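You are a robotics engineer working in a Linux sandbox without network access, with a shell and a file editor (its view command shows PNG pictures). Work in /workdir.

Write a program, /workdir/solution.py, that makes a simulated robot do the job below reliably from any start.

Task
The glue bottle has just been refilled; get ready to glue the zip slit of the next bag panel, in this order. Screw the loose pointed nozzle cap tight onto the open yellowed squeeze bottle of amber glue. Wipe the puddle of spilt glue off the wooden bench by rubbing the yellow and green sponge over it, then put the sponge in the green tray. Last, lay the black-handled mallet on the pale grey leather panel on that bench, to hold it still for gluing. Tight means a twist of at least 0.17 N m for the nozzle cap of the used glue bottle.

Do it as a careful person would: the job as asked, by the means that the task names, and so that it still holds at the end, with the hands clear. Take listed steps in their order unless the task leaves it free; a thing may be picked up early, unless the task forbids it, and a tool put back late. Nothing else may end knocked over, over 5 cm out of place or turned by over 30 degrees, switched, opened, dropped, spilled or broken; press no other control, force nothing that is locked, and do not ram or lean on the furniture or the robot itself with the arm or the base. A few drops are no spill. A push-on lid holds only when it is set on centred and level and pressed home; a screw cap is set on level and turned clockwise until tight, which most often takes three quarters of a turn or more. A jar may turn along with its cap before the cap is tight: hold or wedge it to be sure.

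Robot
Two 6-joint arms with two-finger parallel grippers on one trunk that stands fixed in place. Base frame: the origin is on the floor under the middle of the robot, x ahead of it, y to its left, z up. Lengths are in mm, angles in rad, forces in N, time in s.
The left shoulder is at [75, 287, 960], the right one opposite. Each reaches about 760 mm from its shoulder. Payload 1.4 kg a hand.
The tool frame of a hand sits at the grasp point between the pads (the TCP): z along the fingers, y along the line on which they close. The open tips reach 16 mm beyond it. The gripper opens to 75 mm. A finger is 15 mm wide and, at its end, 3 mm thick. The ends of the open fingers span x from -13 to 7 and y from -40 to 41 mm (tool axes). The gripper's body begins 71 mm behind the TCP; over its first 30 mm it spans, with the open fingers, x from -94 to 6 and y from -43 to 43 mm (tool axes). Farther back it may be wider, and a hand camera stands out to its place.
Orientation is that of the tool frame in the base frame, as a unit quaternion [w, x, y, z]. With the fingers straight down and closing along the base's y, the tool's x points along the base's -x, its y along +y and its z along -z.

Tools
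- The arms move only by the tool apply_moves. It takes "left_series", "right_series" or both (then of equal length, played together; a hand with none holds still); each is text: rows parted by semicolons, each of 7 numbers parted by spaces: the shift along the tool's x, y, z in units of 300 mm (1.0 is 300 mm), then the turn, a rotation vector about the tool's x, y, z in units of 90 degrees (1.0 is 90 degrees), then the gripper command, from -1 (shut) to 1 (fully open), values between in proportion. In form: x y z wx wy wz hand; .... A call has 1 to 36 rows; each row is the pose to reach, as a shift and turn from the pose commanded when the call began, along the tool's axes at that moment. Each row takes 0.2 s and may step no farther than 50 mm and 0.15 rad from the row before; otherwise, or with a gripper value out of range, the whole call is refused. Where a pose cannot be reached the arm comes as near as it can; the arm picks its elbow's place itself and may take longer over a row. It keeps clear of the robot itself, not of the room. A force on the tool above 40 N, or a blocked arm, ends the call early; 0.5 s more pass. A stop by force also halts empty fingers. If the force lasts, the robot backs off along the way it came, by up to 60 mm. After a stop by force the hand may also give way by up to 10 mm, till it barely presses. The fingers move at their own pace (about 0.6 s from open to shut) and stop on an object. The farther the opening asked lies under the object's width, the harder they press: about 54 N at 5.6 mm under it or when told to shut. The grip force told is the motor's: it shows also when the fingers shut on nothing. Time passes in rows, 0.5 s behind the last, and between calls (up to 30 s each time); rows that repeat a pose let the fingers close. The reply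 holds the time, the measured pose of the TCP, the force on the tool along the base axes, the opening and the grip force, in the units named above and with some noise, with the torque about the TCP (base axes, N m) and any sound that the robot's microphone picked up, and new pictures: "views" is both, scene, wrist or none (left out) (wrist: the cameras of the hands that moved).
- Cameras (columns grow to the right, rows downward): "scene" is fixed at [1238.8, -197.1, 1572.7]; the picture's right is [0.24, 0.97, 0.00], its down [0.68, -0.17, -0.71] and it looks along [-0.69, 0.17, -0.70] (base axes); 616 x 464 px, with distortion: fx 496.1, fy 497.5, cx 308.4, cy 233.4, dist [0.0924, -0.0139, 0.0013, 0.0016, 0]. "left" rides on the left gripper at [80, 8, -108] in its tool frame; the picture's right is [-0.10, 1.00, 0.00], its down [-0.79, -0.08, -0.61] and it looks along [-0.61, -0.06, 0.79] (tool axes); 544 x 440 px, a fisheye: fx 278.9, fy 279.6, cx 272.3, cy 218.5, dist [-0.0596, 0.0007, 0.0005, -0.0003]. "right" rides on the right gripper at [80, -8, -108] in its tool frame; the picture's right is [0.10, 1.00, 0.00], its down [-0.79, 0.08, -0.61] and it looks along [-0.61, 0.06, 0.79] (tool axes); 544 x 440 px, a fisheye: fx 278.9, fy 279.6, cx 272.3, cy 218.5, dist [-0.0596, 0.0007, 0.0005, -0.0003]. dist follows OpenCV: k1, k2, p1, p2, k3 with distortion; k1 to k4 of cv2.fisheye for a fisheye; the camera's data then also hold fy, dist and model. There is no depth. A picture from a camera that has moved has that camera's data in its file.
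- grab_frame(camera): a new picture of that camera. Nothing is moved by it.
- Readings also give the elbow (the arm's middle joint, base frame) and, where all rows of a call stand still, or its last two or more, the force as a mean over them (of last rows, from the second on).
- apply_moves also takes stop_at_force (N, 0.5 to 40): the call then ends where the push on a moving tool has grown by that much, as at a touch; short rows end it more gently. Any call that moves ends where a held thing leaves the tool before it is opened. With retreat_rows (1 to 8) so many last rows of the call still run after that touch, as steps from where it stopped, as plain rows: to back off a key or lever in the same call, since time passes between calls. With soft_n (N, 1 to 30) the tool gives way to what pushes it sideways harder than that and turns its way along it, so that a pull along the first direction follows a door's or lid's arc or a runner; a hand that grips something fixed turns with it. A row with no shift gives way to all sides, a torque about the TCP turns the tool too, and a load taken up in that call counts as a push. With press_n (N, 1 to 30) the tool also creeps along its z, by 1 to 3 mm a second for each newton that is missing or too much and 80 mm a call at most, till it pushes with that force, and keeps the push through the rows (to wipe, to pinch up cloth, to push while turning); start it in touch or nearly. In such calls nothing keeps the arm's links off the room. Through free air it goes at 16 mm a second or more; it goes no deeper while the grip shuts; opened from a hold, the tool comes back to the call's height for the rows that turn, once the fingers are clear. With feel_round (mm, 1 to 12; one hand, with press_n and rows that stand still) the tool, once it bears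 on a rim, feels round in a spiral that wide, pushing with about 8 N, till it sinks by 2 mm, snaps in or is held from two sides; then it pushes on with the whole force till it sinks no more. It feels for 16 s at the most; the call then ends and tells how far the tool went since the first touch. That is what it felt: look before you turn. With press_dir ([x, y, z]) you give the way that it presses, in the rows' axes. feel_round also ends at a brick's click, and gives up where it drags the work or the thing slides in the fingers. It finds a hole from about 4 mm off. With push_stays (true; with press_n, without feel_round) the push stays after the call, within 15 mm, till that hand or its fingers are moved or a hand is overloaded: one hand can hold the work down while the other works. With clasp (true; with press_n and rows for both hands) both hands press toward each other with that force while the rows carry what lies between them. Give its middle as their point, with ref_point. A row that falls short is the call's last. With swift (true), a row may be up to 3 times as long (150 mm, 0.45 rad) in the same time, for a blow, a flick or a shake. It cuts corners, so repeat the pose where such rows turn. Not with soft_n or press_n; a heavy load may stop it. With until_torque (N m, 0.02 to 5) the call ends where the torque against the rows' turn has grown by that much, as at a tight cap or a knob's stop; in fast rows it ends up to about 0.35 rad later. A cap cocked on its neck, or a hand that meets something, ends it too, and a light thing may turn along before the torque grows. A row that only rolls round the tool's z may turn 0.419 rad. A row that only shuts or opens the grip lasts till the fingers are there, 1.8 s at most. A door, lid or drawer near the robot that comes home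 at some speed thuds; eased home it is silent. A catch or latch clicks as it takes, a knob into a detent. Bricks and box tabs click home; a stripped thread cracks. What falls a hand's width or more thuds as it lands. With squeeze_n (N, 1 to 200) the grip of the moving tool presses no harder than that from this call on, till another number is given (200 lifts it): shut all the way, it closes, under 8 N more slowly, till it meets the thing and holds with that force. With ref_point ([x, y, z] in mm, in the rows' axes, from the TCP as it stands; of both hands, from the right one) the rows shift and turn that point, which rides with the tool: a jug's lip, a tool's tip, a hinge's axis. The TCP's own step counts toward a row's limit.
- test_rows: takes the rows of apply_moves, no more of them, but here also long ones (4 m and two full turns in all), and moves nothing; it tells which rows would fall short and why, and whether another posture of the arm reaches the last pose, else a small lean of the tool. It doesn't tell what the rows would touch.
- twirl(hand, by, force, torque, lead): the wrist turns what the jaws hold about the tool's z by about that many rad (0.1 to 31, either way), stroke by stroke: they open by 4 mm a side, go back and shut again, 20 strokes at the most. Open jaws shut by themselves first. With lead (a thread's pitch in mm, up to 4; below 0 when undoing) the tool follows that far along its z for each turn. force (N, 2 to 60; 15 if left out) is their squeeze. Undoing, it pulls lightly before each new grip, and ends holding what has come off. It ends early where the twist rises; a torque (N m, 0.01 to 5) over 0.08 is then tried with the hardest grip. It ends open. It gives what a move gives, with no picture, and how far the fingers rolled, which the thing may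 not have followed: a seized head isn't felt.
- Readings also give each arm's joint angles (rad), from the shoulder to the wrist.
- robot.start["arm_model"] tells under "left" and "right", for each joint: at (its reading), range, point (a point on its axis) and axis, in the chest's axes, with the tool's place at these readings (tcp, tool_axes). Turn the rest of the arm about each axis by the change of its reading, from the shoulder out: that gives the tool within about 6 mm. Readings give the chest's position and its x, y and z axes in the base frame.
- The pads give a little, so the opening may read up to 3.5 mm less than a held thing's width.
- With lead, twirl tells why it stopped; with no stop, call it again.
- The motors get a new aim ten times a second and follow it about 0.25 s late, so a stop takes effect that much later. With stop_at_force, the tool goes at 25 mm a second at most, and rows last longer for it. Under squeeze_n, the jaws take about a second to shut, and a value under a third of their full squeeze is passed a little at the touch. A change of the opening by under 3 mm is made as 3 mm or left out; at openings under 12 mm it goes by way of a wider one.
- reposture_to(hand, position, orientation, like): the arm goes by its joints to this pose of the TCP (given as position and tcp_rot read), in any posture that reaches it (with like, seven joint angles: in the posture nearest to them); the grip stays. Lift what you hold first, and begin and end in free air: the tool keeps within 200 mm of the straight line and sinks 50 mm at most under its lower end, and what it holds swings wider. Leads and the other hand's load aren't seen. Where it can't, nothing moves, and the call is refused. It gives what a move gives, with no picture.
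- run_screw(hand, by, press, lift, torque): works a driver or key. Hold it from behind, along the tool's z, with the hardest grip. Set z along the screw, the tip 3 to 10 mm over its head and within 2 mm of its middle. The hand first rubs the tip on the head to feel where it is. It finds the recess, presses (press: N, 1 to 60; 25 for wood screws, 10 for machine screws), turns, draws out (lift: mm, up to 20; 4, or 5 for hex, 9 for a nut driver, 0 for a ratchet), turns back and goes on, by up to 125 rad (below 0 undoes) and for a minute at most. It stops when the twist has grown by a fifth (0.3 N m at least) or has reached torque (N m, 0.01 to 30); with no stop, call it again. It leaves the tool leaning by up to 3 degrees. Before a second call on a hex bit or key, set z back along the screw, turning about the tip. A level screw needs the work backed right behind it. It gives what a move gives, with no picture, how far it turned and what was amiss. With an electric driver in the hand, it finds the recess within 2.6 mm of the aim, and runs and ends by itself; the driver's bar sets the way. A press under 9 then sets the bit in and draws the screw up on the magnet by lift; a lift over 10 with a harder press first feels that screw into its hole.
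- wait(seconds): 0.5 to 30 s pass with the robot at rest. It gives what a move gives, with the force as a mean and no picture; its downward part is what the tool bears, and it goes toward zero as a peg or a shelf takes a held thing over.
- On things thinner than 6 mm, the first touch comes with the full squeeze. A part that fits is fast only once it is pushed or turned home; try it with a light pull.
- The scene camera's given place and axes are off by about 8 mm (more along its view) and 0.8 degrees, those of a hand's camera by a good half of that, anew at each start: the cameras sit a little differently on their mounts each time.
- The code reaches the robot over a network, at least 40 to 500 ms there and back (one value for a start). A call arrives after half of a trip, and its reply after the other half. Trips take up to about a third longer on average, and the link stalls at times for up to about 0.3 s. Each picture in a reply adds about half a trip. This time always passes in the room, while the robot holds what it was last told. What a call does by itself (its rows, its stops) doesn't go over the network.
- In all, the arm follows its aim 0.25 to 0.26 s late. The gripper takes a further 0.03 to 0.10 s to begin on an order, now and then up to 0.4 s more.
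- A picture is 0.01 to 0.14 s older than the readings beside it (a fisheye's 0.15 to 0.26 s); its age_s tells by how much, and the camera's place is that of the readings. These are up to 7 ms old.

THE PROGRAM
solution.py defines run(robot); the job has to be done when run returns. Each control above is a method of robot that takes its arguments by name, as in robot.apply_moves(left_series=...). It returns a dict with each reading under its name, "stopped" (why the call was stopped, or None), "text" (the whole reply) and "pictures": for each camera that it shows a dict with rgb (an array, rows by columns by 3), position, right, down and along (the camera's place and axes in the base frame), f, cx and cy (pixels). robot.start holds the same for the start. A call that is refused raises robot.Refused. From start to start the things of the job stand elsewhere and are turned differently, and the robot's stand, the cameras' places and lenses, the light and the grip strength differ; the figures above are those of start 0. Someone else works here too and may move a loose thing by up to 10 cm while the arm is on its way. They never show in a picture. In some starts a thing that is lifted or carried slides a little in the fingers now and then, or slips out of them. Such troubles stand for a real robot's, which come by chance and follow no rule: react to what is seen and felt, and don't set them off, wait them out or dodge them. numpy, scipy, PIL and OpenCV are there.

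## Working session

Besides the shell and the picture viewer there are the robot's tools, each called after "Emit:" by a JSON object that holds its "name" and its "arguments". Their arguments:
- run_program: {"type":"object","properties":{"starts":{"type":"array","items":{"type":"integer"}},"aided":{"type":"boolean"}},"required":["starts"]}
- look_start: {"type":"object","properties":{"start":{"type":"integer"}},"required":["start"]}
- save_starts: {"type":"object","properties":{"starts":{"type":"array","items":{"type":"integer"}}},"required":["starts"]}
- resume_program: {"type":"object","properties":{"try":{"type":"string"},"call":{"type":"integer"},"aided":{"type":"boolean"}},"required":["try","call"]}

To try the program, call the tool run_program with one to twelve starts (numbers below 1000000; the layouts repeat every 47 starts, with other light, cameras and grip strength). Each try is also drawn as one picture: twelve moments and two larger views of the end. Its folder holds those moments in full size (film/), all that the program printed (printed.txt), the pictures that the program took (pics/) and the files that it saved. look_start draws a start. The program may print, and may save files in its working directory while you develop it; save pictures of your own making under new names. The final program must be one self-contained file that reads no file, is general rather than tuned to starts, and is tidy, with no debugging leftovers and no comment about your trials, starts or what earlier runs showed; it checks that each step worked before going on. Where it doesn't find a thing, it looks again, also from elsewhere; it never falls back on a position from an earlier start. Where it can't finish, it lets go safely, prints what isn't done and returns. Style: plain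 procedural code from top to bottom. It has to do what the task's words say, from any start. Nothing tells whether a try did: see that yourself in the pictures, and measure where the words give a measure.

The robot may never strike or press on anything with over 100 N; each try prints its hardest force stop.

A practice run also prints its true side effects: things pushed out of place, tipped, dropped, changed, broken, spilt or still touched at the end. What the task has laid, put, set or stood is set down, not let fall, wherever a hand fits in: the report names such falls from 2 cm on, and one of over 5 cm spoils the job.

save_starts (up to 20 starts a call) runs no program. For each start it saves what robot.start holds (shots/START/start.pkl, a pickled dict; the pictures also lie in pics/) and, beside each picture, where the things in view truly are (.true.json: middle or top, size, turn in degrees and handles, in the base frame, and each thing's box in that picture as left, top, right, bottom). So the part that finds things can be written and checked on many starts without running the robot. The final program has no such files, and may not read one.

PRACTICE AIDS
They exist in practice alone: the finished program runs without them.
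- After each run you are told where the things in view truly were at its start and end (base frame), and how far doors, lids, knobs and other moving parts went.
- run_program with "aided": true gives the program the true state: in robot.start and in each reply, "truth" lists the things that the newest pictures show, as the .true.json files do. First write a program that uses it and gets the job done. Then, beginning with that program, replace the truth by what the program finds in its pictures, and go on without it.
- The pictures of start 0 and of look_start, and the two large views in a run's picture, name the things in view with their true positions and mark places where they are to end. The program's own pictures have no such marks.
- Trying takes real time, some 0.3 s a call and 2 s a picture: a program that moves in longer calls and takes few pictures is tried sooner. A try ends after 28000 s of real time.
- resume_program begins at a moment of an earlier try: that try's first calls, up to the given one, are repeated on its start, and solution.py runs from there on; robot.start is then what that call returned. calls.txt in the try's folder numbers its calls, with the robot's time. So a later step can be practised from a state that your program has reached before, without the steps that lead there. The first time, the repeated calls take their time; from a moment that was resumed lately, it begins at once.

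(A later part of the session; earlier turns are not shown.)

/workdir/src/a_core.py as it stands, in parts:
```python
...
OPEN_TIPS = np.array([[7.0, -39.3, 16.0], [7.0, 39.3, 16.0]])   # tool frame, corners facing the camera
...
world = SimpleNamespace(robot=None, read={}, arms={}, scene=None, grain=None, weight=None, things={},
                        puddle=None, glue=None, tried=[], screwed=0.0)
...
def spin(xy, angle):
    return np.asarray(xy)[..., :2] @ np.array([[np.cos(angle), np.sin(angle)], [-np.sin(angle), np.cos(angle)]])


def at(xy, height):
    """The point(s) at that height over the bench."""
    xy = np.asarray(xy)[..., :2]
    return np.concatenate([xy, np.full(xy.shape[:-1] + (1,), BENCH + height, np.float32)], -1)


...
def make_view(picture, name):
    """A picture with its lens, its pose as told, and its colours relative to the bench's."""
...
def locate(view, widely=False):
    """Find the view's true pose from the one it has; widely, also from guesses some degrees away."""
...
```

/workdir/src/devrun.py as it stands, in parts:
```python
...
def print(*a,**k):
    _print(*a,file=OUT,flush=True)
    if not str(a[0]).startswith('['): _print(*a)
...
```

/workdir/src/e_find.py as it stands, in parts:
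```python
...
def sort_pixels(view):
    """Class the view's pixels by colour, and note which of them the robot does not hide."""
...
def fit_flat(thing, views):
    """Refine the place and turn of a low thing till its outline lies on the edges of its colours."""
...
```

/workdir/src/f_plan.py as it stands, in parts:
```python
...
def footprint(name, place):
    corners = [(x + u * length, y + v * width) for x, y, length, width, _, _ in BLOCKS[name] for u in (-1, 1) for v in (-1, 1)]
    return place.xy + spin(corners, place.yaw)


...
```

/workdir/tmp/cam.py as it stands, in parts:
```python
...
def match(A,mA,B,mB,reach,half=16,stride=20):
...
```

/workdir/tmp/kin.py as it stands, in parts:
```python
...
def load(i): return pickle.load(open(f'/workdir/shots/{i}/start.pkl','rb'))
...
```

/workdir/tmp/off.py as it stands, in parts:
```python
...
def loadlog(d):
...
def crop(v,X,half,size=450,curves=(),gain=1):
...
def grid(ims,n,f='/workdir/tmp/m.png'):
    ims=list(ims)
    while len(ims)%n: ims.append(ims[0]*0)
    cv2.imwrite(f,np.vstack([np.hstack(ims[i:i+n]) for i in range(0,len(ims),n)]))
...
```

View /workdir/tmp/m.png

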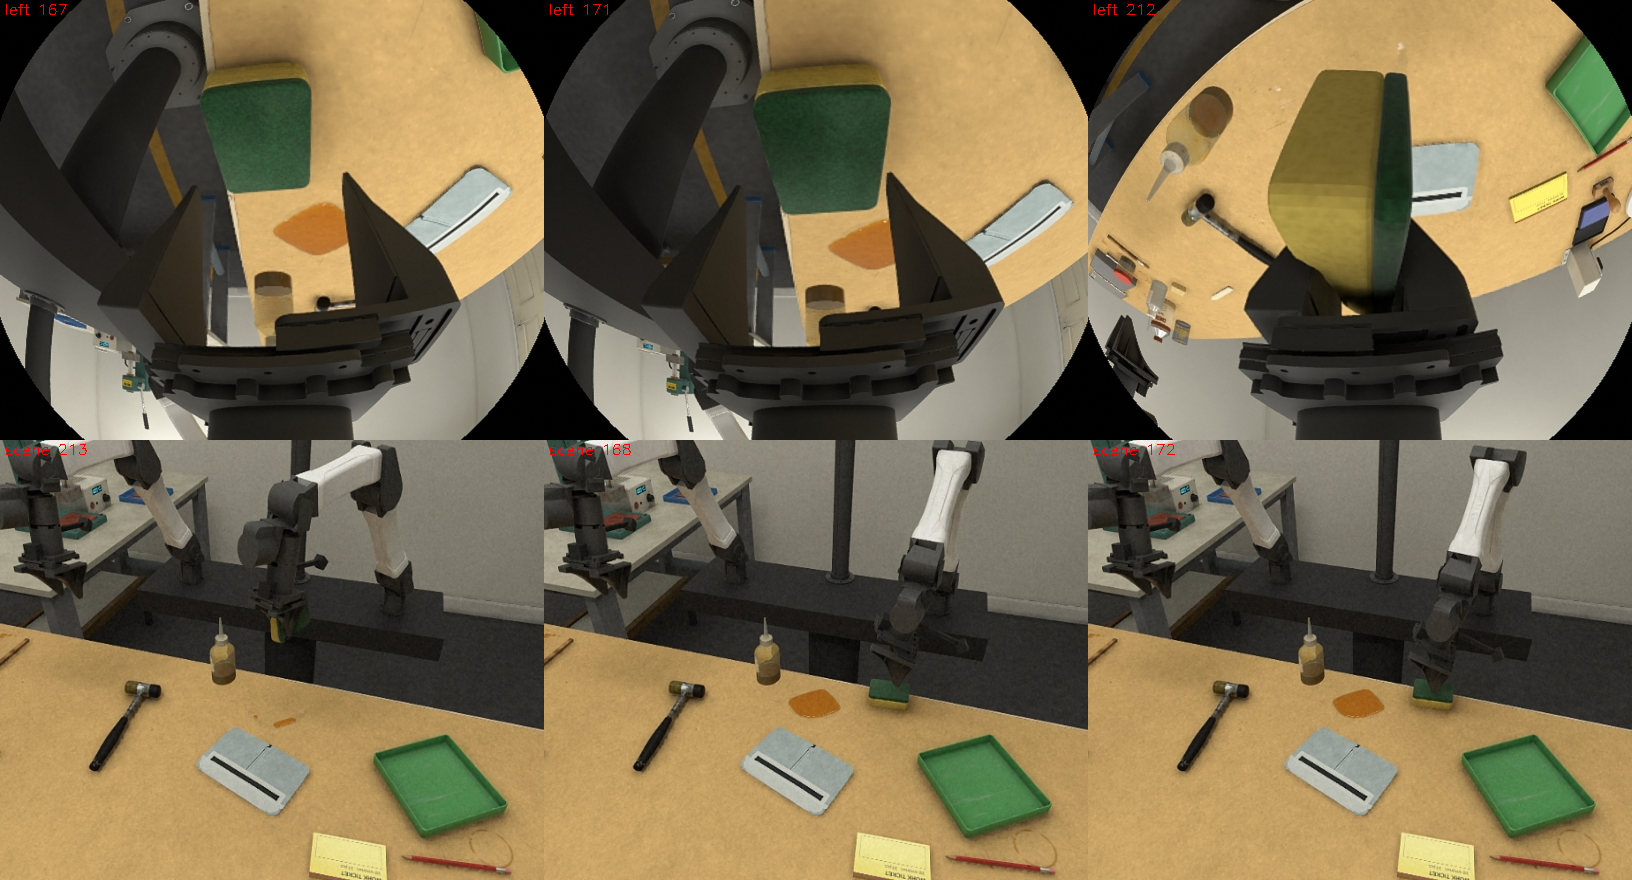

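```bash
cd /workdir && cat > tmp/t90.py <<'E'
import pickle,glob,sys,re,numpy as np
for d in sorted(glob.glob('/workdir/runs/0*')):
    if d.split('/')[-1]<sys.argv[1]: continue
    try: t=open(d+'/out.txt').read()
    except: continue
    o=[]
    for l in t.split('\n'):
        m=re.match(r'\[(\d+)\] shut_on left G\(sponge p\[[^\]]*\] z\[([^\]]*)\].*tcp\[([^\]]*)\] op([\d.]+)',l)
        if m: o.append('shut z%s h%s op%s'%(m[2].split()[-1],m[3].split()[-1],m[4]))
        m=re.match(r'\[(\d+)\] rub .*op([\d.]+)',l)
        if m: o.append('rub %s'%m[2])
        m=re.match(r'\[(\d+)\] glue_left +-> (\S+)',l)
        if m: o.append('left %s'%m[2])
    print(d.split('/')[-1],' | '.join(o))
E
python tmp/t90.py 02; grep -rn "squeeze" src/exp*.py old/src1/*.py | head -20
```

```text
023_start3 
024_start3 shut z-0.94 h26.9 op35.6 | rub 33.9 | left []
025_start0 
025_start10 
025_start2 
025_start27 shut z-0.94 h26.6 op35.6 | rub 32.9 | left []
025_start4 shut z-0.92 h39. op27.8 | shut z-0.88 h28.6 op34.0 | rub 31.4 | left []
025_start5 
026_start47 
026_start49 shut z-0.94 h30.5 op33.7 | rub 32.3 | left []
026_start52 
026_start53 
026_start57 shut z-0.94 h27.5 op35.0 | rub 33.7 | left []
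026_start58 
027_start141 shut z-0.88 h27.5 op33.8 | rub 32.2 | left []
027_start143 shut z-0.94 h29.9 op33.8 | rub 33.5 | left []
027_start146 shut z-0.94 h27.7 op35.4 | rub 32.9 | left arr38
027_start147 shut z-0.88 h26.1 op36.1 | rub 33.2 | left []
027_start151 shut z-0.94 h27.7 op35.5 | rub 34.0 | left []
027_start163 shut z-0.94 h25.7 op35.9 | rub 34.4 | left []
028_start188 shut z-0.88 h27.7 op33.7 | rub 32.2 | left []
028_start194 shut z-0.88 h27.1 op34.4 | rub 32.9 | left []
028_start198 shut z-0.94 h26.4 op35.2 | rub 32.5 | left []
028_start210 shut z-0.94 h26.8 op35.2 | rub 33.6 | left []
028_start215 
028_start217 shut z-0.94 h29.2 op35.1 | rub 33.7 | left []
029_start246 shut z-0.88 h29. op33.8 | rub 32.5 | left []
029_start257 shut z-0.94 h28.1 op34.2 | rub 32.5 | left []
029_start262 shut z-0.94 h29. op34.0 | rub 32.3 | left []
029_start263 
029_start273 
029_start281 shut z-0.88 h29.2 op32.9 | rub 30.4 | left []
030_start20 shut z-0.94 h26.2 op36.3
030_start21 shut z-0.94 h31.3 op33.4
030_start38 shut z-0.94 h34.5 op30.8
030_start52 shut z-0.94 h26.8 op34.7
030_start6 shut z-0.94 h27.9 op34.7
030_start7 shut z-0.94 h28.6 op35.7
031_start0 
032_start294 shut z-0.94 h30.1 op33.2 | rub 31.8 | left []
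032_start295 shut z-0.94 h27.5 op34.5 | rub 31.5 | left []
032_start296 
032_start302 shut z-0.94 h28.2 op34.7 | rub 33.3 | left []
032_start303 shut z-0.94 h28.6 op33.8 | rub 32.2 | left []
032_start320 
033_start297 shut z-0.94 h33.1 op31.4 | rub 30.0 | left []
033_start329 shut z-0.88 h26. op35.5 | rub 32.9 | left []
033_start343 shut z-0.88 h27.5 op33.8 | rub 30.8 | left arr6
033_start356 shut z-0.94 h27.6 op34.6 | rub 31.7 | left []
033_start367 shut z-0.94 h27.1 op34.6 | rub 33.0 | left []
033_start375 shut z-0.88 h28.3 op33.0 | rub 30.4 | left []
034_start298 shut z-0.94 h30.1 op33.8 | rub 32.6 | left []
034_start299 shut z-0.94 h28.1 op38.6 | rub 30.2 | left []
034_start300 shut z-0.94 h27.8 op34.9 | rub 32.3 | left []
034_start301 shut z-0.94 h25.9 op36.3 | rub 34.7 | left []
034_start305 shut z-0.94 h29.2 op34.2 | rub 32.8 | left []
034_start306 shut z-0.94 h26.9 op35.2 | rub 32.3 | left []
035_start307 shut z-0.94 h26.7 op36.1 | rub 33.6 | left []
035_start308 shut z-0.94 h28.6 op34.8 | rub 32.4 | left []
035_start312 shut z-0.94 h29.6 op32.1 | rub 30.9 | left []
035_start313 shut z-0.94 h25.3 op36.5 | rub 35.0 | left []
035_start314 shut z-0.94 h30.9 op33.3 | rub 32.2 | left []
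035_start315 shut z-0.94 h28.2 op34.3 | rub 31.6 | left arr19
038_start316 shut z-0.94 h28.1 op34.2 | rub 32.6 | left []
038_start317 shut z-0.94 h25.7 op36.2 | rub 33.6 | left arr14 | rub 33.6 | left []
038_start318 shut z-0.94 h29.8 op24.6 | rub 21.6 | left []
038_start319 shut z-0.88 h25.6 op36.1 | rub 32.9 | left arr46 | shut z-0.94 h31.7 op33.6 | shut z-0.94 h28.9 op34.3 | shut z-0.94 h30.3 op34.5 | shut z-0.94 h25.3 op36.6
038_start321 shut z-0.94 h28.3 op35.0 | rub 32.3 | left []
038_start322 shut z-0.88 h27. op34.2 | rub 33.0 | left []
old/src1/a_core.py:352:def set_grip(arm, width, squeeze=200):
old/src1/a_core.py:354:    return play(arm, [arm.aim] * 4, 2 * width / 75 - 1, squeeze_n=squeeze)
```

```bash
cd /workdir && cat > solution.py <<'E'
import numpy as np
def sp(r):
    return [(t['centre'],t.get('yaw'),t.get('tilt')) for t in r.get('truth',[]) if t['name'].startswith('spon') and 'centre' in t]
def rows(*rs): return '; '.join(' '.join('%.5f'%v for v in r) for r in rs)
def run(robot):
    print(robot.start['left_position'],robot.start['left_tcp_rot'])
    for sq in (15,):
        for g in (50,44,38,32,0):
            h=2*g/75-1
            r=robot.apply_moves(left_series=rows(*[[0,0,0,0,0,0,h]]*4),squeeze_n=sq,views='wrist')
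            print(sq,g,r['left_opening'],r['left_gripper_force'],r['left_position'],sp(r))
        r=robot.apply_moves(left_series=rows(*[[0,0,0,0,0,0,1]]*4),views='wrist'); print('open',sp(r))
    for sq in (4,6,8,10,12,15,15):
        r=robot.apply_moves(left_series=rows(*[[0,0,0,0,0,0,-1]]*4),squeeze_n=sq,views='wrist')
        print(sq,r['left_opening'],r['left_gripper_force'],r['left_position'],sp(r))
        r=robot.apply_moves(left_series=rows(*[[0,0,0,0,0,0,1]]*4),views='wrist'); print('open',sp(r))
E
```

```text
(no output)
```

Emit:
{"name": "resume_program", "arguments": {"try": "038_start318", "call": 178, "aided": true}}

```text
start 318: the program ran to its end; ended at 362 s after 20 calls; force stops 0; side effects: sponge was laid on the spill, not wiped over it; picture: runs/039_start318/film.png
truly, at the start (base frame, mm): used glue bottle middle [352.0, -87.0, 819.0], turned -24.0 degrees; sponge middle [335.0, 219.0, 776.0]; tray for finished tags top [528.0, 428.0, 763.0], turned 35.0 degrees; two-faced mallet middle [566.0, -254.0, 772.0], turned 94.0 degrees; top panel of the left pile middle [600.0, 64.0, 763.0], its own corners [[561.0, 179.0, 764.0], [499.0, -3.0, 762.0], [624.0, -46.0, 763.0], [686.0, 136.0, 762.0]], 100% lying open; nozzle cap of the used glue bottle middle [390.0, -260.0, 793.0], turned -90.0 degrees; tray for finished tags middle [528.0, 428.0, 772.0], turned 35.0 degrees
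truly, at the end (base frame, mm): used glue bottle middle [346.0, -91.0, 819.0], turned -31.0 degrees; sponge middle [332.0, 229.0, 793.0]; tray for finished tags top [528.0, 428.0, 763.0], turned 35.0 degrees; two-faced mallet middle [566.0, -254.0, 772.0], turned 94.0 degrees; top panel of the left pile middle [600.0, 64.0, 763.0], its own corners [[561.0, 179.0, 764.0], [499.0, -3.0, 762.0], [624.0, -46.0, 763.0], [686.0, 136.0, 762.0]], 100% lying open; tray for finished tags middle [528.0, 428.0, 772.0], turned 35.0 degrees; nozzle cap of the used glue bottle middle [346.0, -91.0, 898.0], turned -146.0 degrees; glue brush middle [435.0, -676.0, 765.0], turned -87.0 degrees; lid of the glue pot middle [460.0, -750.0, 818.0], turned -90.0 degrees; blunt bone folder middle [720.0, -529.0, 763.0], turned -78.0 degrees; nozzle cap of the new glue bottle middle [600.0, -750.0, 898.0], turned -70.0 degrees; glue pot middle [460.0, -750.0, 791.0], turned -90.0 degrees; crepe rubber block middle [640.0, -670.0, 769.0], turned -70.0 degrees; pad of work tickets middle [730.0, 285.0, 763.0], turned -84.0 degrees; new glue bottle middle [600.0, -750.0, 819.0], turned -70.0 degrees; pencil middle [680.0, 460.0, 764.0], turned -80.0 degrees
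[325.4, 214.9, 778.0] [0.115, 0.653, 0.737, -0.131]
15 50 48.7 1.1 [329.8, 214.8, 779.5] [([330.0, 228.0, 795.0], None, None)]
15 44 43.4 1.5 [330.0, 214.7, 779.6] [([330.0, 228.0, 795.0], None, None)]
15 38 37.0 2.2 [330.1, 214.6, 779.7] [([331.0, 228.0, 795.0], None, None)]
15 32 31.9 2.7 [330.3, 214.7, 779.7] [([331.0, 228.0, 795.0], None, None)]
15 0 23.9 10.5 [331.2, 214.4, 780.3] [([331.0, 228.0, 795.0], None, None)]
open [([338.0, 228.0, 793.0], None, None)]
4 29.3 2.6 [331.3, 214.0, 781.0] [([331.0, 228.0, 793.0], None, None)]
open [([332.0, 228.0, 793.0], None, None)]
6 27.7 5.7 [331.3, 213.4, 780.9] [([331.0, 228.0, 793.0], None, None)]
open [([331.0, 229.0, 793.0], None, None)]
8 27.4 5.8 [331.7, 213.9, 781.1] [([331.0, 228.0, 793.0], None, None)]
open [([332.0, 228.0, 793.0], None, None)]
10 25.3 9.5 [331.5, 214.2, 780.9] [([331.0, 228.0, 793.0], None, None)]
open [([332.0, 228.0, 793.0], None, None)]
12 26.5 7.1 [331.9, 213.9, 781.3] [([331.0, 228.0, 793.0], None, None)]
open [([332.0, 229.0, 793.0], None, None)]
15 24.4 10.0 [331.8, 213.4, 781.6] [([331.0, 229.0, 793.0], None, None)]
open [([332.0, 229.0, 793.0], None, None)]
15 24.6 9.9 [331.9, 213.6, 781.5] [([331.0, 229.0, 793.0], None, None)]
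open [([332.0, 229.0, 793.0], None, None)]
```

```bash
cd /workdir && cat > solution.py <<'E'
import numpy as np,pickle
def sp(r):
    return [t for t in r.get('truth',[]) if t['name'].startswith('spon') and 'centre' in t]
def rows(*rs): return '; '.join(' '.join('%.5f'%v for v in r) for r in rs)
def run(robot):
    print(robot.start['left_position'],robot.start['left_tcp_rot'])
    r=robot.grab_frame(camera='left'); print(sp(r))
    for g in (71,67,63,59,55,51,47,43,0):
        h=2*g/75-1
        r=robot.apply_moves(left_series=rows(*[[0,0,0,0,0,0,h]]*4),squeeze_n=15,views='wrist')
        print(g,r['left_opening'],r['left_gripper_force'],r['left_position'],r['left_wrist_force'],[t['centre'] for t in sp(r)])
E
```

```text
(no output)
```

Emit:
{"name": "resume_program", "arguments": {"try": "038_start318", "call": 178, "aided": true}}

```text
start 318: the program ran to its end; ended at 324 s after 10 calls; force stops 0; side effects: sponge is still touched; sponge was laid on the spill, not wiped over it; picture: runs/040_start318/film.png
truly, at the start (base frame, mm): used glue bottle middle [352.0, -87.0, 819.0], turned -24.0 degrees; sponge middle [335.0, 219.0, 776.0]; tray for finished tags top [528.0, 428.0, 763.0], turned 35.0 degrees; two-faced mallet middle [566.0, -254.0, 772.0], turned 94.0 degrees; top panel of the left pile middle [600.0, 64.0, 763.0], its own corners [[561.0, 179.0, 764.0], [499.0, -3.0, 762.0], [624.0, -46.0, 763.0], [686.0, 136.0, 762.0]], 100% lying open; nozzle cap of the used glue bottle middle [390.0, -260.0, 793.0], turned -90.0 degrees; tray for finished tags middle [528.0, 428.0, 772.0], turned 35.0 degrees
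truly, at the end (base frame, mm): used glue bottle middle [346.0, -91.0, 819.0], turned -31.0 degrees; sponge middle [330.0, 228.0, 794.0]; tray for finished tags top [528.0, 428.0, 763.0], turned 35.0 degrees; two-faced mallet middle [566.0, -254.0, 772.0], turned 94.0 degrees; top panel of the left pile middle [600.0, 64.0, 763.0], its own corners [[561.0, 179.0, 764.0], [499.0, -3.0, 762.0], [624.0, -46.0, 763.0], [686.0, 136.0, 762.0]], 100% lying open; tray for finished tags middle [528.0, 428.0, 772.0], turned 35.0 degrees; nozzle cap of the used glue bottle middle [346.0, -91.0, 898.0], turned -146.0 degrees; glue brush middle [435.0, -676.0, 765.0], turned -87.0 degrees; lid of the glue pot middle [460.0, -750.0, 818.0], turned -90.0 degrees; blunt bone folder middle [720.0, -529.0, 763.0], turned -78.0 degrees; nozzle cap of the new glue bottle middle [600.0, -750.0, 898.0], turned -70.0 degrees; glue pot middle [460.0, -750.0, 791.0], turned -90.0 degrees; crepe rubber block middle [640.0, -670.0, 769.0], turned -70.0 degrees; pad of work tickets middle [730.0, 285.0, 763.0], turned -84.0 degrees; new glue bottle middle [600.0, -750.0, 819.0], turned -70.0 degrees; pencil middle [680.0, 460.0, 764.0], turned -80.0 degrees
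[325.4, 214.9, 778.0] [0.115, 0.653, 0.737, -0.131]
[{'name': 'sponge', 'centre': [323.0, 227.0, 794.0], 'corners': [[355.0, 270.0, 780.0], [296.0, 274.0, 807.0], [290.0, 185.0, 807.0], [350.0, 181.0, 780.0]], 'top_z': 827.0}]
71 72.0 0.1 [326.6, 214.5, 778.3] [0.0, 0.4, -0.4] [[325.0, 227.0, 794.0]]
67 65.9 0.1 [328.6, 214.3, 779.0] [0.5, 0.3, -2.0] [[328.0, 227.0, 794.0]]
63 63.0 0.1 [328.7, 214.5, 779.0] [0.3, 0.5, -1.6] [[329.0, 227.0, 795.0]]
59 60.2 0.0 [330.3, 214.4, 779.5] [0.5, -1.1, -1.7] [[330.0, 227.0, 795.0]]
55 54.7 0.2 [330.4, 214.5, 779.6] [1.4, -0.5, -1.3] [[330.0, 227.0, 795.0]]
51 51.9 0.7 [329.9, 214.3, 779.6] [-0.3, -0.2, -0.6] [[329.0, 227.0, 795.0]]
47 47.3 0.9 [330.3, 214.8, 779.8] [0.5, -0.5, 0.3] [[330.0, 227.0, 795.0]]
43 41.9 1.0 [330.3, 214.3, 779.9] [1.1, 0.4, -1.2] [[330.0, 228.0, 795.0]]
0 24.8 9.7 [330.5, 214.7, 779.9] [2.0, 0.4, -1.1] [[330.0, 228.0, 794.0]]
```

```bash
cd /workdir && python - <<'E'
import pickle
exec(open('/workdir/tmp/off.py').read())
L=pickle.load(open('/workdir/runs/038_start318/log.pkl','rb'))
steps=[c[1] for c in L['calls'][172:178]]
for c in L['calls'][168:178]: print(c[0],c[2]['left_position'],c[2]['left_wrist_force'],c[2]['left_tcp_rot'],c[1])
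open('/workdir/solution.py','w').write('''
import numpy as np
STEPS=%r
def sp(r):
    return [t for t in r.get('truth',[]) if t['name'].startswith('spon') and 'centre' in t]
def run(robot):
    r=robot.grab_frame(camera='left'); print(sp(r))
    for k in STEPS:
        r=robot.apply_moves(**k); r2=robot.grab_frame(camera='left')
        print(r['left_position'],r['left_wrist_force'],sp(r2))
'''%steps)
E
```

```text
apply_moves [326.9, 229.4, 832.2] [-0.2, 0.7, 2.0] [0.115, 0.65, 0.74, -0.131] {'left_series': '-0.00012 -0.02469 0.04143 0.00772 0.00108 -0.00308 1.00000; -0.00024 -0.04937 0.08287 0.01543 0.00216 -0.00617 1.00000; -0.00024 -0.04937 0.08287 0.01543 0.00216 -0.00617 1.00000'}
apply_moves [326.6, 224.7, 820.3] [-0.6, 0.5, 1.4] [0.113, 0.65, 0.74, -0.132] {'left_series': '0.00368 0.00256 0.04188 -0.00391 0.00622 0.00183 1.00000; 0.00368 0.00256 0.04188 -0.00391 0.00622 0.00183 1.00000'}Traceback (most recent call last):
  File "<stdin>", line 5, in <module>
KeyError: 'left_position'
```

Emit:
{"name": "resume_program", "arguments": {"try": "038_start318", "call": 172, "aided": true}}

```text
start 318: the program ran to its end; ended at 312 s after 10 calls; force stops 0; side effects: sponge was laid on the spill, not wiped over it; picture: runs/041_start318/film.png
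truly, at the start (base frame, mm): used glue bottle middle [352.0, -87.0, 819.0], turned -24.0 degrees; sponge middle [335.0, 219.0, 776.0]; tray for finished tags top [528.0, 428.0, 763.0], turned 35.0 degrees; two-faced mallet middle [566.0, -254.0, 772.0], turned 94.0 degrees; top panel of the left pile middle [600.0, 64.0, 763.0], its own corners [[561.0, 179.0, 764.0], [499.0, -3.0, 762.0], [624.0, -46.0, 763.0], [686.0, 136.0, 762.0]], 100% lying open; nozzle cap of the used glue bottle middle [390.0, -260.0, 793.0], turned -90.0 degrees; tray for finished tags middle [528.0, 428.0, 772.0], turned 35.0 degrees
truly, at the end (base frame, mm): used glue bottle middle [346.0, -91.0, 819.0], turned -31.0 degrees; sponge middle [335.0, 219.0, 776.0]; tray for finished tags top [528.0, 428.0, 763.0], turned 35.0 degrees; two-faced mallet middle [566.0, -254.0, 772.0], turned 94.0 degrees; top panel of the left pile middle [600.0, 64.0, 763.0], its own corners [[561.0, 179.0, 764.0], [499.0, -3.0, 762.0], [624.0, -46.0, 763.0], [686.0, 136.0, 762.0]], 100% lying open; tray for finished tags middle [528.0, 428.0, 772.0], turned 35.0 degrees; nozzle cap of the used glue bottle middle [346.0, -91.0, 898.0], turned -146.0 degrees; glue brush middle [435.0, -676.0, 765.0], turned -87.0 degrees; lid of the glue pot middle [460.0, -750.0, 818.0], turned -90.0 degrees; blunt bone folder middle [720.0, -529.0, 763.0], turned -78.0 degrees; nozzle cap of the new glue bottle middle [600.0, -750.0, 898.0], turned -70.0 degrees; glue pot middle [460.0, -750.0, 791.0], turned -90.0 degrees; crepe rubber block middle [640.0, -670.0, 769.0], turned -70.0 degrees; pad of work tickets middle [730.0, 285.0, 763.0], turned -84.0 degrees; new glue bottle middle [600.0, -750.0, 819.0],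 turned -70.0 degrees; pencil middle [680.0, 460.0, 764.0], turned -80.0 degrees
[326.5, 224.9, 820.0] [0.113, 0.65, 0.74, -0.132]
[{'name': 'sponge', 'centre': [335.0, 219.0, 776.0], 'corners': [[369.0, 177.0, 763.0], [361.0, 266.0, 763.0], [301.0, 261.0, 777.0], [309.0, 172.0, 789.0]], 'top_z': 792.0}]
71 72.0 0.1 [326.5, 223.9, 819.6] [0.4, 0.3, 2.9] [[335.0, 219.0, 776.0]]
67 65.9 0.1 [325.8, 224.2, 818.4] [-1.2, 0.6, 0.4] [[335.0, 219.0, 776.0]]
63 63.0 0.0 [325.3, 224.2, 817.8] [-2.0, 0.4, -0.3] [[335.0, 219.0, 776.0]]
59 60.1 0.1 [325.6, 224.1, 817.8] [0.5, -0.5, 1.2] [[335.0, 219.0, 776.0]]
55 54.0 0.2 [325.4, 224.7, 817.8] [-0.3, 0.2, 0.7] [[335.0, 219.0, 776.0]]
51 51.0 0.0 [325.8, 224.5, 817.7] [1.3, 0.2, 0.7] [[335.0, 219.0, 776.0]]
47 48.0 0.0 [325.4, 224.8, 817.6] [-2.3, 0.0, 0.8] [[335.0, 219.0, 776.0]]
43 42.0 0.0 [325.4, 224.8, 817.5] [-1.6, -0.4, 1.3] [[335.0, 219.0, 776.0]]
0 0.0 0.2 [325.9, 224.4, 817.4] [0.7, 0.2, 0.4] [[335.0, 219.0, 776.0]]
```

```bash
cd /workdir && python - <<'E'
import pickle
exec(open('/workdir/tmp/off.py').read())
L=pickle.load(open('/workdir/runs/038_start318/log.pkl','rb'))
steps=[c[1] for c in L['calls'][172:178]]
for c in L['calls'][172:178]: print(c[0],c[2]['left_position'],c[2]['left_wrist_force'],c[2]['left_tcp_rot'])
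open('/workdir/solution.py','w').write('''
import numpy as np
STEPS=%r
def sp(r):
    return [(t['centre'],t['top_z']) for t in r.get('truth',[]) if t['name'].startswith('spon') and 'centre' in t]
def run(robot):
    r=robot.grab_frame(camera='left'); print(sp(r))
    for k in STEPS:
        r=robot.apply_moves(**k); r2=robot.grab_frame(camera='left')
        print(r['left_position'],r['left_wrist_force'],sp(r2))
'''%steps)
E
```

```text
apply_moves [327.3, 218.3, 807.0] [0.3, 0.9, 1.8] [0.115, 0.651, 0.739, -0.129]
apply_moves [332.2, 215.8, 798.7] [1.4, -0.1, 3.0] [0.121, 0.652, 0.738, -0.124]
apply_moves [336.0, 214.3, 790.2] [1.4, 0.5, 3.3] [0.129, 0.657, 0.733, -0.12]
apply_moves [322.2, 216.3, 778.9] [0.2, 1.4, 2.8] [0.103, 0.652, 0.739, -0.133]
apply_moves [321.1, 217.0, 776.3] [-1.7, 0.0, 2.8] [0.107, 0.651, 0.739, -0.136]
apply_moves [325.5, 214.8, 778.2] [0.5, 0.5, -2.6] [0.115, 0.653, 0.737, -0.131]
```

Emit:
{"name": "resume_program", "arguments": {"try": "038_start318", "call": 172, "aided": true}}

```text
start 318: the program ran to its end; ended at 303 s after 13 calls; force stops 0; side effects: sponge is still touched; sponge was laid on the spill, not wiped over it; picture: runs/042_start318/film.png
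truly, at the start (base frame, mm): used glue bottle middle [352.0, -87.0, 819.0], turned -24.0 degrees; sponge middle [335.0, 219.0, 776.0]; tray for finished tags top [528.0, 428.0, 763.0], turned 35.0 degrees; two-faced mallet middle [566.0, -254.0, 772.0], turned 94.0 degrees; top panel of the left pile middle [600.0, 64.0, 763.0], its own corners [[561.0, 179.0, 764.0], [499.0, -3.0, 762.0], [624.0, -46.0, 763.0], [686.0, 136.0, 762.0]], 100% lying open; nozzle cap of the used glue bottle middle [390.0, -260.0, 793.0], turned -90.0 degrees; tray for finished tags middle [528.0, 428.0, 772.0], turned 35.0 degrees
truly, at the end (base frame, mm): used glue bottle middle [346.0, -91.0, 819.0], turned -31.0 degrees; sponge middle [322.0, 227.0, 793.0]; tray for finished tags top [528.0, 428.0, 763.0], turned 35.0 degrees; two-faced mallet middle [566.0, -254.0, 772.0], turned 94.0 degrees; top panel of the left pile middle [600.0, 64.0, 763.0], its own corners [[561.0, 179.0, 764.0], [499.0, -3.0, 762.0], [624.0, -46.0, 763.0], [686.0, 136.0, 762.0]], 100% lying open; tray for finished tags middle [528.0, 428.0, 772.0], turned 35.0 degrees; nozzle cap of the used glue bottle middle [346.0, -91.0, 898.0], turned -146.0 degrees; glue brush middle [435.0, -676.0, 765.0], turned -87.0 degrees; lid of the glue pot middle [460.0, -750.0, 818.0], turned -90.0 degrees; blunt bone folder middle [720.0, -529.0, 763.0], turned -78.0 degrees; nozzle cap of the new glue bottle middle [600.0, -750.0, 898.0], turned -70.0 degrees; glue pot middle [460.0, -750.0, 791.0], turned -90.0 degrees; crepe rubber block middle [640.0, -670.0, 769.0], turned -70.0 degrees; pad of work tickets middle [730.0, 285.0, 763.0], turned -84.0 degrees; new glue bottle middle [600.0, -750.0, 819.0],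 turned -70.0 degrees; pencil middle [680.0, 460.0, 764.0], turned -80.0 degrees
[([335.0, 219.0, 776.0], 792.0)]
[327.7, 218.4, 806.4] [0.1, 0.8, 2.4] [([335.0, 219.0, 776.0], 792.0)]
[332.3, 215.9, 798.9] [0.0, 1.1, 4.0] [([339.0, 219.0, 781.0], 803.0)]
[335.6, 214.3, 790.2] [1.4, 0.9, 3.3] [([344.0, 218.0, 786.0], 816.0)]
[319.7, 217.1, 777.7] [1.3, 0.9, 0.5] [([319.0, 227.0, 793.0], 827.0)]
[322.3, 216.8, 776.8] [-0.5, -1.6, 1.5] [([320.0, 227.0, 793.0], 827.0)]
[326.2, 214.5, 777.9] [-0.4, -0.5, -1.4] [([322.0, 227.0, 793.0], 827.0)]
```

```bash
cd /workdir && ls runs/042_start318/pics; python - <<'E'
import cv2,glob,numpy as np
fs=sorted(glob.glob('/workdir/runs/042_start318/pics/*left.png'))[-7:-1]
ims=[cv2.imread(f) for f in fs]
cv2.imwrite('/workdir/tmp/m.png',np.vstack([np.hstack(ims[:3]),np.hstack(ims[3:6])]))
E
```

```text
204_scene.json
204_scene.png
205_left.json
205_left.png
207_left.json
207_left.png
209_left.json
209_left.png
211_left.json
211_left.png
213_left.json
213_left.png
215_left.json
215_left.png
217_left.json
217_left.png
```

View /workdir/tmp/m.png

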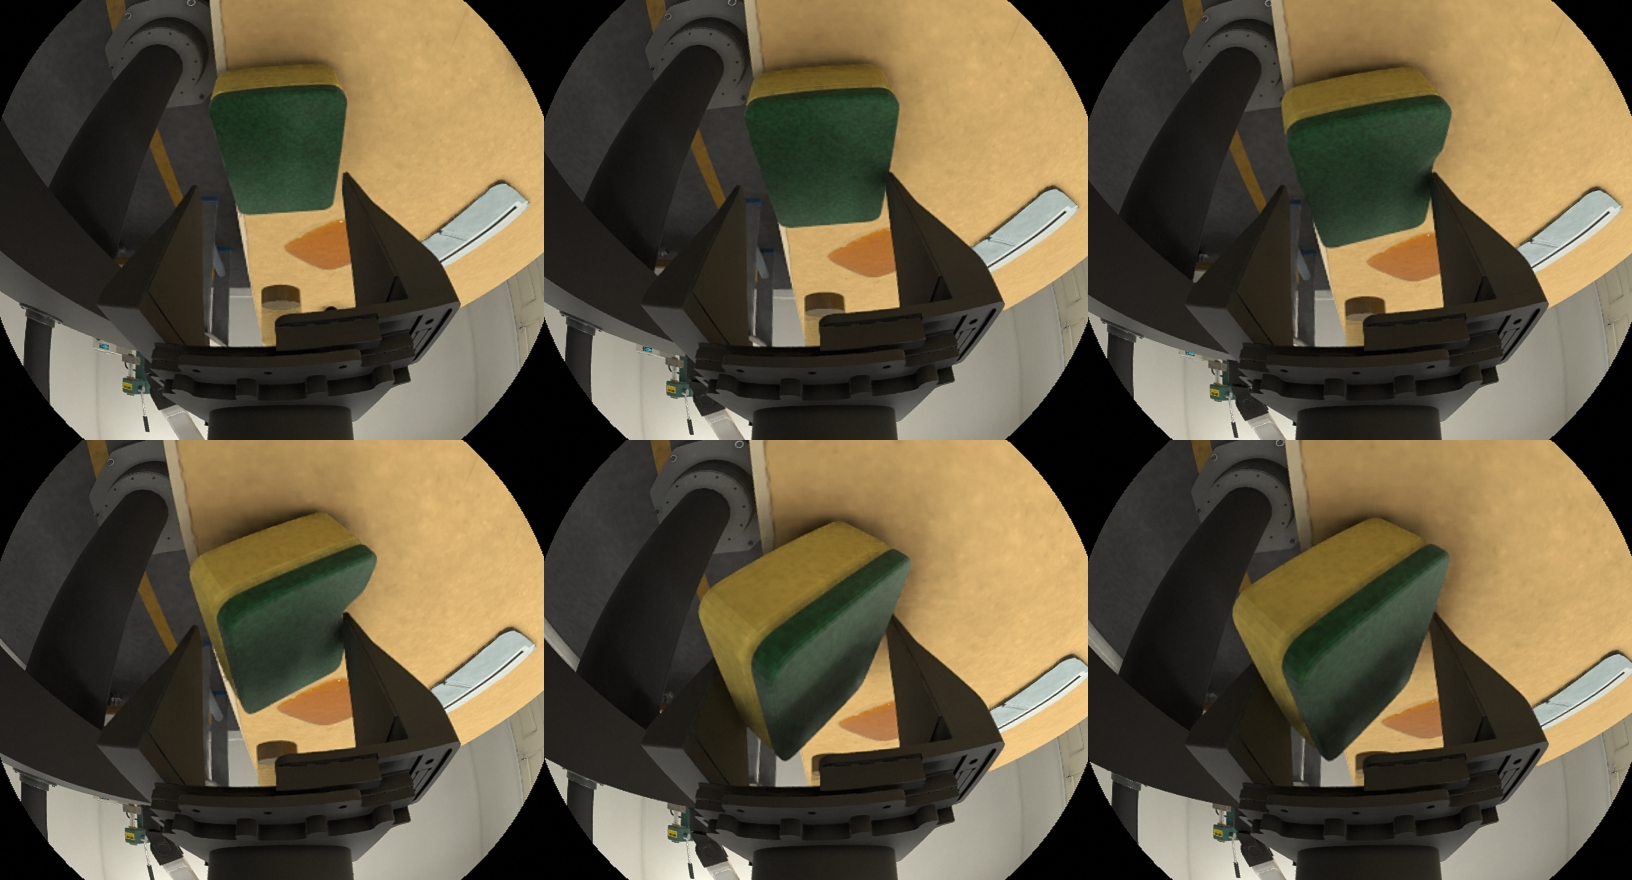

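```bash
cd /workdir && cat > tmp/t91.py <<'E'
exec(open('/workdir/tmp/off.py').read())
import re
for d in sorted(glob.glob('/workdir/runs/0*')):
    d=d.split('/')[-1]
    if not (sys.argv[1]<=d<sys.argv[2]): continue
    try: t=open('/workdir/runs/'+d+'/out.txt').read()
    except: continue
    ms=re.findall(r'\[(\d+)\] check_on sponge.*now P\(\[([^\]]*)\] (-?\d+)',t)[:2]
    if not ms: continue
    L=loadlog(d); o=[]
    for c,xy,yaw in ms:
        c=int(c); xy=np.array(xy.split(),float); yaw=np.radians(float(yaw))
        hand=L['by'][c-1]; sc=L['by'][c]
        world.arms=L['arms']; sort_pixels(hand); sort_pixels(sc)
        for vs in ([hand],[hand,sc]):
            th=SimpleNamespace(name='sponge',xy=xy.copy(),yaw=yaw,base=0); fit_flat(th,vs)
            o.append('%5.1f %5.1f %4.0f'%(*spin(th.xy-xy,-yaw),np.degrees(th.yaw-yaw)))
    print(d,xy,'%.0f'%np.degrees(yaw),' | '.join(o),flush=True)
E
python tmp/t91.py 032 039
```

```text
032_start294 [489.6  59. ] 12   0.7  -0.0   -0 |   0.3  -0.0   -0 |   0.5  -0.1   -1 |  -0.4  -0.0   -1
032_start295 [473.1 234.7] 105  -0.9   0.4    0 |  -0.3   0.4    0 |  -0.3   0.5    0 |   0.9   0.6    0
032_start302 [423.6  82. ] 45   0.3   0.1   -0 |   0.0   0.2   -0 |   0.3  -0.2   -1 |  -0.7   0.1   -0
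032_start303 [441.4 175.8] 139  -0.5   0.1    0 |   0.0   0.0    0 |   1.2   0.1    0 |   1.2   0.1    0
033_start297 [414.7 100.5] 12   0.3  -0.1    0 |  -0.5  -0.0    0 |   0.4  -0.4   -0 |  -0.9  -0.2    0
033_start329 [469.5 119.4] 136   1.0  -0.1   -0 |   1.5  -0.0   -0 |   2.9  -0.0   -0 |   2.5   0.1   -0
033_start343 [417.9 182.1] 107  -0.2  -0.0   -0 |   0.3   0.0   -0 |   2.1  -0.0   -0 |   1.5  -0.1   -0
033_start356 [513.1 211.2] 114  -0.9   0.4   -0 |  -0.3   0.3   -0 |  -0.8   0.4   -0 |   0.4   0.3   -0
033_start367 [476.7 120.9] 70   0.7   0.7    0 |   1.0   0.7    0 |   0.6   0.5    0 |   1.7   0.5    0
033_start375 [469.9  78.1] 122  -0.4  -0.3   -0 |   0.1  -0.1   -0 |   2.4  -0.2   -0 |   1.1  -0.1    0
034_start298 [412.6  94.1] 74  -0.7   0.2    0 |  -0.5   0.4    0 |  -0.5   0.4    0 |  -1.2   0.5    0
034_start299 [426.  236.3] 24   0.5   0.2    0 |   0.2   0.2    0 |   1.0   0.3   -0 |  -0.0   0.4   -0
034_start300 [414.7 124.9] 128  -0.8   0.0   -0 |  -0.5   0.2    0 |  -0.2  -0.1    0 |   0.2   0.1    0
034_start301 [401.2  66.9] 38   1.0  -0.4   -0 |   0.2  -0.4    0 |  -1.2  -0.5   -1 |  -1.3  -0.2   -0
034_start305 [428.8 295.2] 21   0.3   0.1   -1 |  -0.6  -0.1   -1 |   0.4  -0.1   -1 |  -1.0  -0.1   -1
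034_start306 [356.9 183.8] 114  -1.0   0.1   -0 |  -0.7   0.3    0 |  -0.9   0.3    0 |   0.2   0.3    0
035_start307 [421.4 184.5] 59   0.5   0.0   -0 |  -0.8   0.1   -0 |  -1.8   0.1   -1 |  -1.4   0.1   -0
035_start308 [412.1 209.3] 101  -0.7  -0.0    0 |  -0.2   0.1    0 |  -0.7  -0.1    0 |   0.2   0.0   -0
035_start312 [441.8 172.5] 119  -0.7   0.2   -0 |  -0.4   0.1   -0 |  -0.5   0.3   -0 |   0.5   0.2   -0
035_start313 [492.2 160.1] 59   0.5   0.5    0 |  -0.3   0.6    0 |  -0.2   0.3    0 |  -1.0   0.5    0
035_start314 [462.6 187.8] 39   0.7   0.2   -0 |  -0.3   0.3   -0 |   0.7   0.2   -0 |  -0.8   0.2   -0
035_start315 [494.3 167.2] 3   0.2  -0.2   -1 |   0.1  -0.2   -0 |   0.4  -0.4   -1 |  -0.7  -0.3   -0
038_start316 [472.4 151.1] 19   0.6  -0.1   -0 |  -0.3  -0.1    0 |   0.6  -0.2   -1 |  -0.8   0.0   -0
038_start317 [506.1 181.9] 11   0.5  -0.0   -1 |   0.2   0.0   -1 |   0.7  -0.1   -1 |  -0.2  -0.1   -0
038_start318 [336.9 199.8] 92  -0.6  -0.1   -1 |  -0.5  -0.1   -1 |  -0.8  -0.2   -1 |  -0.5  -0.2   -1
038_start319 [414.2 150.3] 46   0.2   0.0   -0 |  -0.8   0.1   -0 |  -2.6  -0.5    0 |  -1.9  -0.4    0
038_start321 [419.8 120.2] 162  -0.8   0.4   -1 |  -0.0   0.3   -0 |  -0.6   0.4   -1 |   0.6   0.2   -0
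038_start322 [492.2  94.6] 84  -0.2   0.1   -0 |   0.6   0.2   -0 |   3.1   0.4   -0 |   2.6   0.5   -0
```

```bash
cd /workdir && cat > tmp/t92.py <<'E'
exec(open('/workdir/tmp/off.py').read())
import json
L=loadlog('038_start318'); world.arms=L['arms']; world.grain,world.weight=L['grain'],L['weight']; arm=world.arms['left']
print(arm.lens_p, deg if 0 else '')
def tool(v): return v.p - v.R @ arm.lens_R.T @ arm.lens_p, v.R @ arm.lens_R.T
sp=SimpleNamespace(name='sponge',xy=np.array([336.9,199.8]),yaw=np.radians(92),base=0)
ims=[]
def show(v):
    p,R=tool(v); tips=OPEN_TIPS@R.T+p
    print(v.call,'tool',(p-[0,0,760]).round(1),'y',R[:,1].round(3),'tips in sponge',np.c_[spin(tips[:,:2]-sp.xy,-sp.yaw),tips[:,2]-760].round(1).tolist(),getattr(v,'support',0))
    c=footprint('sponge',sp)[[0,1,3,2,0]]; line=np.vstack([np.linspace(a,b,30) for a,b in zip(c,c[1:])])
    ims.append(crop(v,at(sp.xy,30),130,520,[at(line,32),tips]))
for c in (167,171): show(L['by'][c])
prev=L['by'][171]
for n in (205,207,209,211):
    rgb=cv2.imread(f'/workdir/runs/042_start318/pics/{n}_left.png')[:,:,::-1].copy(); v=prev
    w=make_view(dict(rgb=rgb,position=v.p,right=v.R[:,0],down=v.R[:,1],along=v.R[:,2],f=v.fx,fy=v.fy,cx=v.cx,cy=v.cy,dist=v.dist,model='fisheye'),'left'); w.call=n
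    print(locate(w),end=' '); show(w); prev=w
grid(ims,3)
E
python tmp/t92.py; grep -n "bias left" runs/038_start318/out.txt | head
```

```text
[ 67.21   3.32 -92.53] 
167 tool [347.2 227.5 100.5] y [1.   0.04 0.  ] tips in sponge [[28.5, 28.0, 83.0], [28.5, -50.6, 83.2]] 165
171 tool [335.2 215.6  71.1] y [ 1.    0.04 -0.01] tips in sponge [[16.8, 40.5, 53.8], [17.0, -38.1, 53.5]] 111
True 205 tool [335.2 215.6  71. ] y [ 1.    0.04 -0.  ] tips in sponge [[16.9, 40.5, 53.7], [17.0, -38.1, 53.4]] 111
True 207 tool [335.9 209.1  57.7] y [1.   0.04 0.  ] tips in sponge [[10.4, 40.0, 40.2], [10.5, -38.6, 40.3]] 97
True 209 tool [340.3 206.7  50.3] y [1.   0.04 0.02] tips in sponge [[7.8, 35.4, 32.1], [7.9, -43.2, 33.6]] 86
True 211 tool [343.5 204.7  42.4] y [1.   0.03 0.04] tips in sponge [[6.0, 31.8, 23.6], [5.3, -46.7, 26.4]] 83
44:[53]    bias left [ 2.1 10.3 -3.2  2.1 -1.4  0.2] 176
93:[163]    bias left [  1.3 -11.4  -3.6   1.2  -2.2   0.4] 645
97:[167]    bias left [11.4  4.2  4.4 -0.8 -1.9  0.3] 165
100:[171]    bias left [-0.7  2.5  1.5  0.1 -0.1  1.3] 111
110:[212]    bias left [-8.4 -9.5 -5.5  0.1  1.  -1.2] 472
120:[231]    bias left [ 0.7  1.2  0.2 -0.8 -0.8  0.2] 625
122:[233]    bias left [-6.4 -6.5 -0.7 -1.8  0.9 -1.1] 574
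124:[235]    bias left [ 6.1  6.1  4.4 -0.8 -1.2  0.7] 478
141:[245]    bias left [ 7.7  6.7  1.8  2.  -1.9  0.3] 164
146:[254]    bias left [-8.5 -6.1 -3.7  0.   0.6  0.1] 617
```

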